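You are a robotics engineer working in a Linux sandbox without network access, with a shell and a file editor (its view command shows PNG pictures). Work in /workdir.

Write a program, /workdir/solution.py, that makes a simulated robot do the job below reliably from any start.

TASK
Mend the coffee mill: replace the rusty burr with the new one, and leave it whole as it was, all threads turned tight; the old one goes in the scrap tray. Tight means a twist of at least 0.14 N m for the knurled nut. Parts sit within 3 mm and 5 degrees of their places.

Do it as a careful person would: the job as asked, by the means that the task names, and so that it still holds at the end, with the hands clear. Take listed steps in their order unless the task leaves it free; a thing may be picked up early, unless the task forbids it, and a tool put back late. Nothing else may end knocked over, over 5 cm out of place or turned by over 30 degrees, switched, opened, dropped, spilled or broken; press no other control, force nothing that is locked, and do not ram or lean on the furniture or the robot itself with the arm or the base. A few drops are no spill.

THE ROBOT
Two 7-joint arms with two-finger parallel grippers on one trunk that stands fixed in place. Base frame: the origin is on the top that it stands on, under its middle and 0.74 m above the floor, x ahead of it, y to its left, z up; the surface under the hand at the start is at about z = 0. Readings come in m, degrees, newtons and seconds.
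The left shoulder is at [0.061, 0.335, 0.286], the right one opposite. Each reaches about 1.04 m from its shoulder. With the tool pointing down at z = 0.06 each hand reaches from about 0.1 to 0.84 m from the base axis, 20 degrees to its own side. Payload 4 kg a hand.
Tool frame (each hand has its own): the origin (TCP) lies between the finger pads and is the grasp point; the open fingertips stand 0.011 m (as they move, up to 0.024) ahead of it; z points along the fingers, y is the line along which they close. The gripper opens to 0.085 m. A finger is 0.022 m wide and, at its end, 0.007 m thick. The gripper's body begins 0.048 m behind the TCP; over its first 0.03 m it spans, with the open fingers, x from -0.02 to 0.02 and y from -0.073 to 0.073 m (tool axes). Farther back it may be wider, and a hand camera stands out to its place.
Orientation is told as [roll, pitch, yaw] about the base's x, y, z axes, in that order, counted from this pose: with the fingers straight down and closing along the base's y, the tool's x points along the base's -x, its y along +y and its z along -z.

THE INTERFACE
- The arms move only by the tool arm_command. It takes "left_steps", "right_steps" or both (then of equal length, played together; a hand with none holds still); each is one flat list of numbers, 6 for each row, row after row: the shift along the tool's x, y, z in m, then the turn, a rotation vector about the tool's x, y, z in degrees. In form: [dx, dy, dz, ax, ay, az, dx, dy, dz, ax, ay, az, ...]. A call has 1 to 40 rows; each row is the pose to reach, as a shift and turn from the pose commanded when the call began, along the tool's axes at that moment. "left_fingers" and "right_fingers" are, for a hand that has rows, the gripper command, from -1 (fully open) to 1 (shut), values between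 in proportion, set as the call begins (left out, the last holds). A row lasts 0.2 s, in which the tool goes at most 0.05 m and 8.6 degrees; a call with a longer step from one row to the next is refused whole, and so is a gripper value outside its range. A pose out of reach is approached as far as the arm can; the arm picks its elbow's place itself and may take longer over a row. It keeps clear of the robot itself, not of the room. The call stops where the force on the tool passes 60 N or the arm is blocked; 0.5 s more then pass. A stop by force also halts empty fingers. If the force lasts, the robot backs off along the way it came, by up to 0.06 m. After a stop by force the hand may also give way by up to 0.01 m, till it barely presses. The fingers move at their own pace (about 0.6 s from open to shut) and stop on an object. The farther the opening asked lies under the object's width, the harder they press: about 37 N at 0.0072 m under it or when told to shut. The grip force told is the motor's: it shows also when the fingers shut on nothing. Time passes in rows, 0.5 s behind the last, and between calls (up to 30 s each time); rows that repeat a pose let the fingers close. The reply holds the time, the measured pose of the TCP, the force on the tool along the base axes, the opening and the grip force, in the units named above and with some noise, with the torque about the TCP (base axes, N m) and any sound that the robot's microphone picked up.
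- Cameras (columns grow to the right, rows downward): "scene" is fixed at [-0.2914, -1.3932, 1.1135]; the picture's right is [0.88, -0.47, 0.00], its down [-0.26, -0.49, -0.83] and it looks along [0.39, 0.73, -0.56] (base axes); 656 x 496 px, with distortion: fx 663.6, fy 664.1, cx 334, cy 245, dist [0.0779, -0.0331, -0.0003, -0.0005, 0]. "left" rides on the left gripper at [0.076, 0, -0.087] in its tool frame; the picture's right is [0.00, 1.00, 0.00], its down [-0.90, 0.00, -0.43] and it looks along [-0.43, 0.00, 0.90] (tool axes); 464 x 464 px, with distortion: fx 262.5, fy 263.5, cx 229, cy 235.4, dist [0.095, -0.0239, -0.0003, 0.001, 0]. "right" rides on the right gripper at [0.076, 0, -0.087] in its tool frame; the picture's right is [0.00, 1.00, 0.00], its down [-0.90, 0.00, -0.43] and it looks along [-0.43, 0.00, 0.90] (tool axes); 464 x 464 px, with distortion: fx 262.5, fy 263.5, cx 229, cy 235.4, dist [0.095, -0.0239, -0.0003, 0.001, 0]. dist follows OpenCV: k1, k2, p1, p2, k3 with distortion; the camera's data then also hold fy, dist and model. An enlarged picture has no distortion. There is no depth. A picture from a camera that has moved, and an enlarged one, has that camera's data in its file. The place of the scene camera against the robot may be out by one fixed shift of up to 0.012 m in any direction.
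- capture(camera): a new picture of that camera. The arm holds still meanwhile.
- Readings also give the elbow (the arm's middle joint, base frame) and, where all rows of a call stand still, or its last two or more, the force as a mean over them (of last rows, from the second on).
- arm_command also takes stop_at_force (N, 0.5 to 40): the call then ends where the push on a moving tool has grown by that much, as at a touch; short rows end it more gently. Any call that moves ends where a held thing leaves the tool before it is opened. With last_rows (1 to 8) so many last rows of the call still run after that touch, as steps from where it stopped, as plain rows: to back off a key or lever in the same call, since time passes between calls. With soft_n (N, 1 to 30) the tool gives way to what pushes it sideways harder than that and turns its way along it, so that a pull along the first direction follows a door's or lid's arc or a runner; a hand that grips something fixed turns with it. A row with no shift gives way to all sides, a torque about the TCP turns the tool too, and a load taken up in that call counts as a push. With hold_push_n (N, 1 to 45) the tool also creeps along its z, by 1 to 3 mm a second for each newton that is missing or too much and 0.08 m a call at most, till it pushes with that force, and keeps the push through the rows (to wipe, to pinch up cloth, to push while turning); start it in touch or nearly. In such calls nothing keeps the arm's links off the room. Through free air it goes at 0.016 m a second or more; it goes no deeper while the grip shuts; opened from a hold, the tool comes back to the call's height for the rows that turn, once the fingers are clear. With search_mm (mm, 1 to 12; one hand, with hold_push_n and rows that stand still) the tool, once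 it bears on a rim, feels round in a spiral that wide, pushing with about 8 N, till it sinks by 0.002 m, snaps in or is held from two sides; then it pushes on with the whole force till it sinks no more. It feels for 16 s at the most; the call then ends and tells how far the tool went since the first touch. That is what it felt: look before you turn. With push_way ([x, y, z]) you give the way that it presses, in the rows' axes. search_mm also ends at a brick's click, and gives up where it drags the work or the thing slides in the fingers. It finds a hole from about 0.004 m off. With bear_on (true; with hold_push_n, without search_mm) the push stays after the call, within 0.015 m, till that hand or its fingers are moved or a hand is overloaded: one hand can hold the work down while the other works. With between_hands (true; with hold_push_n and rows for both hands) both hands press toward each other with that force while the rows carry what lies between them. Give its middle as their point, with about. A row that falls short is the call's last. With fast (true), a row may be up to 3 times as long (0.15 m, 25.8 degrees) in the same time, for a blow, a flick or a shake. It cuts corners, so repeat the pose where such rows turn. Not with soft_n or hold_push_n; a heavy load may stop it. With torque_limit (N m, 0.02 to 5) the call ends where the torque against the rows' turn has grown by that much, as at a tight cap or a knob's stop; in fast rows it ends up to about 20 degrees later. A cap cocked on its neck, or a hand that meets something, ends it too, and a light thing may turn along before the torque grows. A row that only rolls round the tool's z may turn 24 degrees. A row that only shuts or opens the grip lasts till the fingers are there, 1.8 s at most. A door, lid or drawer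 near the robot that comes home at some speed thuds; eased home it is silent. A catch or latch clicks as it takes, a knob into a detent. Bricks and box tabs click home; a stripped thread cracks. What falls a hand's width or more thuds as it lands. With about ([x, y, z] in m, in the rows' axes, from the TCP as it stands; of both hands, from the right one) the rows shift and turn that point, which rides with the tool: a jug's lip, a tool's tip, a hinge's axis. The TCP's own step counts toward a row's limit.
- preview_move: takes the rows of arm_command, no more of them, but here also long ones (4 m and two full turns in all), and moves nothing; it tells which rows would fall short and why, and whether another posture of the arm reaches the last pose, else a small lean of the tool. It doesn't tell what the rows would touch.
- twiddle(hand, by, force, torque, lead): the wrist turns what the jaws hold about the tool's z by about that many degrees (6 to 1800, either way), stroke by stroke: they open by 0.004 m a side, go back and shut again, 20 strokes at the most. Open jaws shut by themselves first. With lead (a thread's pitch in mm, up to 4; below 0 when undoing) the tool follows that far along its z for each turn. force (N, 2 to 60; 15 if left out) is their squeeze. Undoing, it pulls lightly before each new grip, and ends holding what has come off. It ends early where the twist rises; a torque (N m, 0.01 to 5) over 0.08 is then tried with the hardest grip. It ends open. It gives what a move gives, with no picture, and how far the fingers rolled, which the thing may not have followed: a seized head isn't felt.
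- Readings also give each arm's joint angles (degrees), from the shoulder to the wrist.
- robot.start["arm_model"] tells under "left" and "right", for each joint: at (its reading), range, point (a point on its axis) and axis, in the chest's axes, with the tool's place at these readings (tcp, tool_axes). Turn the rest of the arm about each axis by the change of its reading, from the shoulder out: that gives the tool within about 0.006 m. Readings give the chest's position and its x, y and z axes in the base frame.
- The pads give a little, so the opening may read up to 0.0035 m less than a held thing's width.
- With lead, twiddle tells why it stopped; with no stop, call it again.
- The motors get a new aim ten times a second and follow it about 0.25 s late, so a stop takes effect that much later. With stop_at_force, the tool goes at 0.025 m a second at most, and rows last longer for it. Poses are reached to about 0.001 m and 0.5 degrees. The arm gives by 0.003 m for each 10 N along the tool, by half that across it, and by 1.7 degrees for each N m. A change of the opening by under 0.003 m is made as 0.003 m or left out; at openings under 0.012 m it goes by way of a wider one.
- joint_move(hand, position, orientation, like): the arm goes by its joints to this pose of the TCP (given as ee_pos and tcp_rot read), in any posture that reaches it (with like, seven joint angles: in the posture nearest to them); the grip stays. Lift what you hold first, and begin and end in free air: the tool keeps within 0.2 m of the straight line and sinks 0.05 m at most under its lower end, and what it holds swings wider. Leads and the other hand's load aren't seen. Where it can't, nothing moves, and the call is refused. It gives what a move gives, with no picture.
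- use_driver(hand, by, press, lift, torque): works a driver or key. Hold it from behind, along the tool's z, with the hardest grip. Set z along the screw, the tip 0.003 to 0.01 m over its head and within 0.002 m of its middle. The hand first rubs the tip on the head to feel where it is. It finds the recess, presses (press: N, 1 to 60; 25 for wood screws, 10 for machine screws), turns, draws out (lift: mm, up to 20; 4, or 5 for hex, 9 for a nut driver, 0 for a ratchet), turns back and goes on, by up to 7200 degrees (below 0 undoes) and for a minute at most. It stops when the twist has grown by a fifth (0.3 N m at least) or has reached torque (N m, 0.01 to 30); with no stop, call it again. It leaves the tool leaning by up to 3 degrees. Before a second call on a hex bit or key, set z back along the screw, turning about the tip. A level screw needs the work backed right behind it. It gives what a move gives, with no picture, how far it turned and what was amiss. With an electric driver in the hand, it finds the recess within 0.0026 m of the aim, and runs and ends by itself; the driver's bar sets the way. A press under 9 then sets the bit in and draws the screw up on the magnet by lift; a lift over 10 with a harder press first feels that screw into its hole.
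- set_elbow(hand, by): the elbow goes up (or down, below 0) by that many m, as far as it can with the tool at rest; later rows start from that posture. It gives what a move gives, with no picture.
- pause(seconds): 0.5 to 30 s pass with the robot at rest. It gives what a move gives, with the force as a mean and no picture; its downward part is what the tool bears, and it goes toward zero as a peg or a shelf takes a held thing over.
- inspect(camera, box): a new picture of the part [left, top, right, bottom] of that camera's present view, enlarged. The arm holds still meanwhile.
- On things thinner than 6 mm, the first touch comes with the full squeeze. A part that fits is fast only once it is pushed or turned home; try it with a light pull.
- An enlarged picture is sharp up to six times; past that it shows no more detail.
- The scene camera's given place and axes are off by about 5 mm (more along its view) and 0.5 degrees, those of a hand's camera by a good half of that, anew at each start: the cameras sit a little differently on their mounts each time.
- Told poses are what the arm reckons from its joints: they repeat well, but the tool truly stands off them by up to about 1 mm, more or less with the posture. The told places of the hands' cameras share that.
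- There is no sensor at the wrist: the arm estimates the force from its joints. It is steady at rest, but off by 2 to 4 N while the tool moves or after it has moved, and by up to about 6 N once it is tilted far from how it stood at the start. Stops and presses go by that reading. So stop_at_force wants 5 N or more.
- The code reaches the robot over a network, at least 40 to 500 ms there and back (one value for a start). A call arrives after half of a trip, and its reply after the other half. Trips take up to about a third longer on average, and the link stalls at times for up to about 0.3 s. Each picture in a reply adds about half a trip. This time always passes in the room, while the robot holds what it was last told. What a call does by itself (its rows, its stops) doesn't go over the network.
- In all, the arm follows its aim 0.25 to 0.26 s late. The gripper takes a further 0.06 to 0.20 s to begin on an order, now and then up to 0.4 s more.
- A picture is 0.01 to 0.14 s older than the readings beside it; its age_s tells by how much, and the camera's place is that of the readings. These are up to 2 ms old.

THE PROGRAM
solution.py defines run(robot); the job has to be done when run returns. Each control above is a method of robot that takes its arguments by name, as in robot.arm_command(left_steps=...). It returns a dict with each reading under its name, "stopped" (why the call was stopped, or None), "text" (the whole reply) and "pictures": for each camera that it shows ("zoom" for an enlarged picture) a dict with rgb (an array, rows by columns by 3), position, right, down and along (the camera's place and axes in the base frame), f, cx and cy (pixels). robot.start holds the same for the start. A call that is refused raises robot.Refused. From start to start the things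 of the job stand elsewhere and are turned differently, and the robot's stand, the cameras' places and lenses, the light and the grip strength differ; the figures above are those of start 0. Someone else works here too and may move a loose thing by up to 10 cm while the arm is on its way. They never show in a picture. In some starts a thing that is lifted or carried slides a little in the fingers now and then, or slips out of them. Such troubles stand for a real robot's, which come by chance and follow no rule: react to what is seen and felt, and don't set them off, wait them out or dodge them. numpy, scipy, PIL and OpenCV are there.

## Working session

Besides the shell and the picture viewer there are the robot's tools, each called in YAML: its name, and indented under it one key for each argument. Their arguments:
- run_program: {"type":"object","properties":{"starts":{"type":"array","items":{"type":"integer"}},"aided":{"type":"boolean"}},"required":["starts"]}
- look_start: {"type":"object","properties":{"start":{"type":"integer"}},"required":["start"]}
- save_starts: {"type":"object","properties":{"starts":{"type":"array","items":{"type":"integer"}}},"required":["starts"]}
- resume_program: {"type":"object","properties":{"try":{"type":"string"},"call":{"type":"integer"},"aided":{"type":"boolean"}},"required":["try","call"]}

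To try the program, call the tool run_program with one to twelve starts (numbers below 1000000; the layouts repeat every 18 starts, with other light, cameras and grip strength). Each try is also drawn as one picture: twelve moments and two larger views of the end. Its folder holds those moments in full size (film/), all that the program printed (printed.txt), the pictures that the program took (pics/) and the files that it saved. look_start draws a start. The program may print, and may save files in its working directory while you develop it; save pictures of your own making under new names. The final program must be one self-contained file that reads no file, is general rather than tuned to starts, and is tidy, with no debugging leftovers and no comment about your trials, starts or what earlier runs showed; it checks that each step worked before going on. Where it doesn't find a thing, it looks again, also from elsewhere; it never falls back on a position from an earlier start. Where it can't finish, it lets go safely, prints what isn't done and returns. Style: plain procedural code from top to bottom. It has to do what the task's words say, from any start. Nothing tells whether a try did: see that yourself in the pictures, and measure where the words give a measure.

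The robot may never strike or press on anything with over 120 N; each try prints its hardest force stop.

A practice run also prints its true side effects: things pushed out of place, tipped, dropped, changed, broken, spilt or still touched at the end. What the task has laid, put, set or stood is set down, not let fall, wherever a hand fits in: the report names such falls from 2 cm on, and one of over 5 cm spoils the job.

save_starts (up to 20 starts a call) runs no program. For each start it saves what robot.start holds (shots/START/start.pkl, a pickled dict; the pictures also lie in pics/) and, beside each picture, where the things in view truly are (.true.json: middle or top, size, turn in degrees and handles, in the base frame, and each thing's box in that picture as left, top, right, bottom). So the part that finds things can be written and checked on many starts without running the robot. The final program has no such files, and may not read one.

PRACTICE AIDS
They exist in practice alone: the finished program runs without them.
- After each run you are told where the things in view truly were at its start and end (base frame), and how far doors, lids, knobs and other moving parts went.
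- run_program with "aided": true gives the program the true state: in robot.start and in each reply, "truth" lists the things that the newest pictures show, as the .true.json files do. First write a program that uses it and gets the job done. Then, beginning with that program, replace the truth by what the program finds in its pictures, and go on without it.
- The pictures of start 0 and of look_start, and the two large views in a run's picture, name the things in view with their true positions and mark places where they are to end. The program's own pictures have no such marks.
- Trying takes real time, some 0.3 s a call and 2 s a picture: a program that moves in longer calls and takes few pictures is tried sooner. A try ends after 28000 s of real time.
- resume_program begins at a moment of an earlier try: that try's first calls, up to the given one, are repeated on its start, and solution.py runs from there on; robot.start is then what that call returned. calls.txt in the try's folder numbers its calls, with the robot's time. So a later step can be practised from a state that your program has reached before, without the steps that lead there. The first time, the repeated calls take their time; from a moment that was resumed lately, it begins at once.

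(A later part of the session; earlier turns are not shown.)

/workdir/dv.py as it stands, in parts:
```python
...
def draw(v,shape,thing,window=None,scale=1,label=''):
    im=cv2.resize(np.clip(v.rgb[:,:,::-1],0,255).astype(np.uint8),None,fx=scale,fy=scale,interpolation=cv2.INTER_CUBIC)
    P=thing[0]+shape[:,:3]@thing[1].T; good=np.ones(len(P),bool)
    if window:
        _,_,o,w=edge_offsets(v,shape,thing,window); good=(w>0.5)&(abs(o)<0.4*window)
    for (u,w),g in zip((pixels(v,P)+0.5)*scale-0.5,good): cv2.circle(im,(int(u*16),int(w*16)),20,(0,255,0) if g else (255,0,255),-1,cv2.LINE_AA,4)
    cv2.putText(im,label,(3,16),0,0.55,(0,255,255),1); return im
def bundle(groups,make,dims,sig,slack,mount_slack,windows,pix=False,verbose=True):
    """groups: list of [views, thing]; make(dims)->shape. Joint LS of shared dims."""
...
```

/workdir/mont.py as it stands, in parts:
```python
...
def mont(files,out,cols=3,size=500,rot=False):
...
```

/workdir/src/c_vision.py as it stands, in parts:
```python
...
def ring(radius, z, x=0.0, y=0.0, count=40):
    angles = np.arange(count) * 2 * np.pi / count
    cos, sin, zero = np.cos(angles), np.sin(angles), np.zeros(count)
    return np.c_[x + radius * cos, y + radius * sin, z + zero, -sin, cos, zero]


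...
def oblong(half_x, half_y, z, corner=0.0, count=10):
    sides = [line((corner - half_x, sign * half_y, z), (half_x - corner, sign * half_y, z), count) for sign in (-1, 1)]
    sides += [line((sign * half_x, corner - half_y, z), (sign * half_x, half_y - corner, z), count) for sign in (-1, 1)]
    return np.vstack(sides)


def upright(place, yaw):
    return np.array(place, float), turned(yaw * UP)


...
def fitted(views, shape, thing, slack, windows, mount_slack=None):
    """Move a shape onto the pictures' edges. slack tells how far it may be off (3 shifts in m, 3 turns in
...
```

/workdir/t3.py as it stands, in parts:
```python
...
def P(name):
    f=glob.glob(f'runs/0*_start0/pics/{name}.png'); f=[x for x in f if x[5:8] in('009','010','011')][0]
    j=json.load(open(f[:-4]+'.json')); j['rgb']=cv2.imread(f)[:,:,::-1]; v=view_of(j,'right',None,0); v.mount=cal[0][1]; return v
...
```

```bash
cd /workdir && grep -v TRUTH runs/005_start5/printed.txt | cut -c1-330 | head -40; grep -o "nut \[[^|]*" runs/008_start0/printed.txt | head; sed -n '/^def run/,$p' runs/012_start0/solution.py;  grep -v TRUTH runs/012_start0/printed.txt | cut -c1-200 | head -20;  grep -o "nut \[[^|]*" runs/012_start0/printed.txt | head
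```

```text
 left t 9.2 pos [0.5504, 0.6004, 0.419] rot [-0.2, 0.3, -60.2] F [0.8, -0.3, 0.1] T [-0.12, 0.12, 0.03] open 0.0853 0.0 J [-15.8, 42.9, 53.9, 28.6, -37.7, 117.0, -78.2] stop None
 left t 11.5 pos [0.5846, 0.5404, 0.4025] rot [0.1, -48.2, -59.9] F [1.8, -1.4, -0.7] T [-0.14, 0.07, -0.23] open 0.0853 0.0 J [-32.5, 40.2, 30.1, 52.9, -64.3, 109.6, -72.7] stop None
 left t 13.9 pos [0.5827, 0.5409, 0.1682] rot [0.0, -48.1, -59.8] F [1.1, -1.8, -0.6] T [0.04, 0.11, 0.21] open 0.0853 0.1 J [-30.8, 51.8, 28.1, 76.5, -64.4, 89.6, -45.2] stop None
[0.5239 0.6403 0.1694]
 left t 17.1 pos [0.5835, 0.5398, 0.351] rot [0.1, -47.6, -60.2] F [-0.1, -0.1, -0.2] T [-0.13, 0.01, 0.02] open 0.0853 0.0 J [-31.2, 41.0, 29.8, 60.8, -61.9, 104.4, -65.6] stop None
 left t 19.1 pos [0.6271, 0.4671, 0.3498] rot [0.1, -0.3, -59.9] F [-0.3, 0.0, 0.7] T [-0.07, 0.03, 0.04] open 0.0853 0.1 J [0.7, 42.9, 43.6, 41.1, -29.1, 103.0, -93.1] stop None
 left t 23.9 pos [0.6266, 0.4666, 0.2989] rot [-0.1, -0.1, -179.6] F [2.5, -0.8, 0.0] T [0.13, 0.55, 0.04] open 0.0853 0.0 J [-5.0, 40.1, 20.7, 51.1, -13.0, 90.7, 20.6] stop None
 left t 25.3 pos [0.6258, 0.4666, 0.2601] rot [-0.3, 0.2, 180.0] F [0.6, -0.5, -0.6] T [0.18, 0.25, 0.03] open 0.0388 0.1 J [-4.4, 40.2, 20.2, 58.1, -12.8, 83.3, 21.5] stop None
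 left t 26.7 pos [0.6261, 0.4681, 0.2226] rot [0.4, 0.1, -180.0] F [-0.2, 0.2, -0.9] T [-0.15, 0.09, -0.05] open 0.0388 0.1 J [-3.9, 41.7, 21.5, 62.6, -14.8, 78.2, 23.3] stop None
 left t 94.0 pos [0.6251, 0.4659, 0.2257] rot [0.5, 0.2, -1.2] F [1.3, 0.8, -0.3] T [-0.18, 0.4, -0.07] open 0.0425 0.1 J [7.6, 45.6, 46.7, 63.2, -31.1, 82.9, -145.6] stop None
    {'stopped': None, 'fingers rolled': -720.0, 'strokes': 6}
 left t 163.1 pos [0.6253, 0.4664, 0.229] rot [0.0, 0.3, -0.9] F [1.4, 1.0, 1.9] T [-0.21, 0.23, -0.06] open 0.0411 0.1 J [5.1, 44.5, 41.5, 62.2, -27.7, 82.7, -148.0] stop None
    {'stopped': None, 'fingers rolled': -720.0, 'strokes': 5}
 left t 232.6 pos [0.6263, 0.4662, 0.2318] rot [-0.4, 0.3, -1.2] F [1.1, 0.9, 0.7] T [-0.16, 0.24, -0.04] open 0.0411 0.1 J [4.0, 44.2, 39.7, 61.3, -26.9, 83.2, -148.4] stop None
    {'stopped': None, 'fingers rolled': -720.0, 'strokes': 5}
 left t 299.3 pos [0.6255, 0.4663, 0.2338] rot [0.2, -0.8, -108.8] F [0.3, 0.5, -1.4] T [-0.13, 0.01, -0.18] open 0.0408 0.1 J [-6.9, 40.9, 15.3, 61.0, -10.9, 79.6, -50.6] stop it turns too hard, or the strokes slip, at about 0.54 N m
    {'stopped': 'it turns too hard, or the strokes slip, at about 0.54 N m', 'fingers rolled': -280.0, 'strokes': 7}
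 left t 338.3 pos [0.6262, 0.4668, 0.2429] rot [0.9, -0.1, 169.0] F [-0.9, 2.4, -0.5] T [-0.37, -0.07, -0.02] open 0.0 30.2 J [-15.7, 40.9, -3.4, 58.7, 1.4, 80.9, 23.9] stop the grip shut on nothing
    {'stopped': 'the grip shut on nothing', 'fingers rolled': -159.0, 'strokes': 4}
 left t 339.7 pos [0.6259, 0.4668, 0.2724] rot [0.9, 0.0, 169.0] F [-0.5, 1.0, -2.0] T [-0.15, -0.03, 0.03] open 0.0 30.5 J [-15.6, 40.2, -3.3, 54.5, 1.3, 85.7, 24.0] stop None
nut [0.306, -0.002, 0.205] y-112.0 t0 [0.196, 0.214] 
nut [0.306, -0.002, 0.205] y-112.0 t0 [0.196, 0.214] 
nut [0.306, -0.002, 0.205] y-112.0 t0 [0.196, 0.214] 
nut [0.306, -0.002, 0.205] y138.0 t0 [0.196, 0.214] 
nut [0.306, -0.002, 0.207] y-161.0 t0 [0.198, 0.216] 
nut [0.306, -0.002, 0.21] y-100.0 t0 [0.201, 0.219] 
nut [0.307, -0.002, 0.212] y61.0 t0 [0.203, 0.221] 
nut [0.306, -0.002, 0.225] y61.0 t0 [0.216, 0.235] 
def run(robot):
    S['robot']=robot; note(robot.start)
    h='right'; M=V(0.306,-0.002,0); my=-112; by=-120
    for mode,off,offy,dy in (('s',-1.5,0,0),('s',1,1,4),('w',-1.5,0,0),('w',1,1,5),('w',0,-2,-7),('w',0,0,0)):
        T=S.get('T'); 
        if T: by=-120+(T['new burr']['yaw']+120+45)%90-45
        P=M+off/1000*Ry(by)[:,0]+offy/1000*Ry(by)[:,1]
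        mv(h,P+[0,0,0.228],Ry(by+dy)); mv(h,P+[0,0,0.222],Ry(by+dy),hold=1); show(h,f'{mode} off {off} {offy} {dy}')
        if mode=='s':
            r=rel(h,[Z]*3,hold_push_n=8,search_mm=3); show(h,'   search'); extra(r); cap(h)
        else:
            r=rel(h,[Z]*6,hold_push_n=5); show(h,'   push'); extra(r)
            rows=[[0.0015*min(1,i/10)*np.cos(i*0.9),0.0015*min(1,i/10)*np.sin(i*0.9),0,0,0,8*np.sin(i*2*np.pi/12)] for i in range(1,24)]+[Z]*2
            r=rel(h,rows,hold_push_n=5); show(h,'   wiggle'); extra(r); cap(h)
    mv(h,pose(h)[0]+[0,0,0.001],Ry(my),turn=3); show(h); cap(h)
    rel(h,[Z],fingers=0.045); up(h,0.05); c=cap(h); zoom_at(h,M+[0,0,0.195],45,c)
    N=V(0.31,-0.159,0); yn=az(h,N)+200
    mv(h,N+[0,0,0.26],Ry(yn)); mv(h,N+[0,0,0.0255],Ry(yn),hold=1); rel(h,[Z],fingers=0.02); show(h); up(h,0.23); cap(h)
    mv(h,M+[0,0,0.245],Ry(az(h,M)+180),hold=1); elbow(h); roll(h,-110); 
    mv(h,M+[0,0,0.234],pose(h)[1],hold=1); show(h)
    r=rel(h,[Z]*6,hold_push_n=4); show(h,'push'); cap(h)
    for i in range(3):
        roll(h,220,hold_push_n=4,wait=3 if i else 0,fingers=0.02); show(h,'on'); cap(h)
        roll(h,-220,wait=2,fingers=0.04); show(h,'back'); cap(h)
s off -1.5 0 0 right t 279.7 pos [0.3044, -0.004, 0.222] rot [0.3, 0.0, -119.9] F [1.0, -1.5, -0.1] T [0.4, 0.09, 0.05] open 0.024 36.7 J [37.6, 20.0, -20.9, 100.2, 8.3, 61.3, -1.2] stop None
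   search right t 282.4 pos [0.3059, -0.0018, 0.2097] rot [0.3, -0.3, -119.9] F [1.0, -0.1, 2.8] T [0.26, 0.07, 0.0] open 0.024 36.8 J [38.0, 21.4, -20.6, 100.8, 8.9, 59.7, -1.8] stop stopped in row 3
    {'stopped': 'stopped in row 3 (right hand): it sank and bears again, or is held from two sides; the commanded pose is now the measured one', "right joints allow a turn about the tool's z of": [190
s off 1 1 4 right t 284.5 pos [0.3078, -0.0012, 0.2217] rot [0.0, -0.1, -115.9] F [-0.2, 0.7, 1.2] T [-0.03, 0.1, 0.01] open 0.024 37.1 J [36.8, 20.7, -21.8, 99.4, 8.6, 61.6, 2.7] stop None
   search right t 291.5 pos [0.3062, -0.0025, 0.2096] rot [0.3, 0.8, -116.9] F [0.9, 0.4, 0.1] T [0.16, 0.05, -0.02] open 0.024 36.7 J [37.0, 20.7, -21.5, 101.9, 9.0, 58.2, 1.3] stop stopped in row 3 
    {'stopped': 'stopped in row 3 (right hand): it sank and bears again, or is held from two sides; the commanded pose is now the measured one', "right joints allow a turn about the tool's z of": [250
w off -1.5 0 0 right t 293.5 pos [0.3052, -0.0031, 0.2214] rot [0.0, -0.2, -116.8] F [0.2, -0.4, -0.2] T [0.31, 0.11, -0.14] open 0.024 36.9 J [36.9, 20.4, -21.7, 99.8, 8.4, 61.6, 1.8] stop None
   push right t 295.4 pos [0.3058, -0.0024, 0.2188] rot [0.0, 0.0, -116.9] F [2.2, 2.0, 3.6] T [0.24, 0.23, -0.09] open 0.024 36.9 J [36.9, 20.6, -21.6, 100.2, 8.5, 60.8, 1.7] stop None
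    {'stopped': None, "right joints allow a turn about the tool's z of": [250.0, -230.0]}
   wiggle right t 301.0 pos [0.3058, -0.0021, 0.2184] rot [0.0, 0.2, -117.1] F [2.2, 2.4, 4.9] T [0.21, 0.21, -0.22] open 0.024 37.0 J [36.8, 20.5, -21.7, 100.3, 8.5, 60.6, 1.5] stop None
    {'stopped': None, "right joints allow a turn about the tool's z of": [250.0, -230.0]}
w off 1 1 5 right t 303.1 pos [0.3084, -0.0015, 0.2225] rot [0.0, 0.1, -112.0] F [-0.4, -0.7, 0.3] T [0.11, -0.06, -0.04] open 0.024 37.2 J [35.8, 20.7, -22.8, 99.4, 8.9, 61.5, 6.5] stop None
   push right t 304.9 pos [0.3076, -0.0012, 0.2201] rot [-0.1, 0.0, -111.9] F [-1.2, -0.6, 4.3] T [0.01, -0.08, -0.08] open 0.024 36.8 J [36.0, 20.9, -22.8, 99.6, 9.0, 61.3, 6.3] stop None
    {'stopped': None, "right joints allow a turn about the tool's z of": [200.0, -230.0]}
   wiggle right t 310.6 pos [0.3071, -0.0013, 0.2093] rot [0.1, 0.2, -111.9] F [-1.0, -0.5, 4.5] T [-0.07, 0.01, 0.16] open 0.024 37.1 J [36.2, 21.5, -22.6, 101.0, 9.5, 59.2, 5.8] stop None
    {'stopped': None, "right joints allow a turn about the tool's z of": [260.0, -230.0]}
w off 0 -2 -7 right t 312.6 pos [0.3038, -0.0009, 0.2225] rot [0.0, -0.2, -116.1] F [1.4, -2.2, 0.0] T [0.55, 0.27, -0.05] open 0.024 36.1 J [37.1, 20.5, -22.0, 99.6, 8.6, 61.8, 2.0] stop None
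   push right t 314.5 pos [0.3042, -0.0006, 0.2212] rot [0.1, -0.1, -116.2] F [0.1, -1.4, 4.0] T [0.35, 0.15, -0.02] open 0.024 36.8 J [37.1, 20.6, -21.9, 99.7, 8.7, 61.5, 1.9] stop None
    {'stopped': None, "right joints allow a turn about the tool's z of": [250.0, -230.0]}
   wiggle right t 320.1 pos [0.3058, -0.0017, 0.2168] rot [0.3, 0.1, -116.1] F [5.4, -1.4, 1.0] T [0.21, 0.21, 0.02] open 0.024 37.1 J [37.0, 20.8, -21.8, 100.4, 9.0, 60.5, 1.9] stop None
nut [0.31, -0.159, 0.009] y-67.0 t0 [0.0, 0.018] 
nut [0.31, -0.159, 0.009] y-67.0 t0 [0.0, 0.018] 
nut [0.31, -0.159, 0.009] y-67.0 t0 [0.0, 0.018] 
nut [0.31, -0.159, 0.009] y-67.0 t0 [0.0, 0.018] 
nut [0.31, -0.159, 0.009] y-67.0 t0 [0.0, 0.018] 
nut [0.31, -0.159, 0.009] y-67.0 t0 [0.0, 0.018] 
nut [0.31, -0.159, 0.009] y-67.0 t0 [0.0, 0.018] 
nut [0.31, -0.159, 0.009] y-67.0 t0 [0.0, 0.018] 
nut [0.309, -0.159, 0.239] y-68.0 t0 [0.23, 0.248] 
nut [0.307, -0.003, 0.214] y40.0 t0 [0.205, 0.223] 
```

```bash
cd /workdir && grep -v TRUTH runs/015_start0/printed.txt | grep '^[0-9]' | cut -c1-260; cat > t4.py <<'E'
from t3 import *
def make(d): return np.vstack([oblong(0.0631,0.0631,0.112,0.004,16)]+[ring(0.0029,0.1157,x*0.0496,y*0.0496,8) for x in (-1,1) for y in (-1,1)]+[ring(d['o'],d['oz'],count=48),ring(d['i'],d['iz'],count=48),ring(d['r'],d['rz'],count=24)])
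dims=dict(o=0.034,oz=0.119,i=0.029,iz=0.121,r=0.002,rz=0.206)
G=[[[P(n) for n in ns],upright([0.306,-0.002,0],-112)] for ns in (['164_zoom','163_zoom'],['130_zoom','129_zoom'])]
for g in G: g[1]=fitted(g[0],make(dims)[:96],g[1],[0.02,0.02,1e-5,0.01,0.01,10],[0.004,0.002,0.001])[0]
d=bundle(G,make,dims,dict(rz=0.0005),[0.02,0.02,1e-5,0.01,0.01,10],None,[0.0015,0.001,0.0006,0.0006])
mont.mont([draw(G[0][0][0],make(d),G[0][1],0.0006,1.4),draw(G[0][0][1],make(d),G[0][1],0.0006,1.4),draw(G[1][0][0],make(d),G[1][1],0.0006,1.4)],'my/fit.png',3,600)
E
python t4.py
```

```text
533.8 [0.36, 0.29, 0.24, 0.03, 0.15, 0.39, 0.51, 0.6, 0.47, 0.45, 0.31, 0.22, 0.28, 0.02, 0.06, 0.2, 0.46, 0.46, 0.29, 0.29, 0.16, 0.09, 0.21, 0.13] 0.27791666666666665
548.9 [0.48, 0.29, 0.15, 0.05, 0.55, 0.51, 0.09, 0.16, 0.31, 0.39, -0.02, 0.15, 0.47, 0.21, 0.14, 0.47] 0.275
563.5 [0.06, -0.12, -0.04, 0.11, 0.03, -0.14, -0.02, 0.16, -0.04, 0.03, 0.01, 0.07, 0.19, -0.1, -0.04, -0.02] 0.008749999999999999
577.2 [0.0, -0.2, 0.0, -0.19, -0.02, 0.1, -0.06, 0.05, 0.04, 0.02, -0.06, 0.01, 0.11, -0.01, 0.0, -0.04] -0.015625
0.0015 q 0.37 duv [0. 0.] {'o': 34.17, 'oz': 119.43, 'i': 28.95, 'iz': 120.35, 'r': 2.09, 'rz': 206.18}
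0.001 q 0.367 duv [0. 0.] {'o': 34.25, 'oz': 119.57, 'i': 28.58, 'iz': 120.57, 'r': 2.06, 'rz': 206.23}
0.0006 q 0.363 duv [0. 0.] {'o': 34.28, 'oz': 119.52, 'i': 28.27, 'iz': 120.84, 'r': 2.03, 'rz': 206.19}
0.0006 q 0.457 duv [0. 0.] {'o': 34.3, 'oz': 119.54, 'i': 28.23, 'iz': 120.79, 'r': 2.02, 'rz': 206.16}
```

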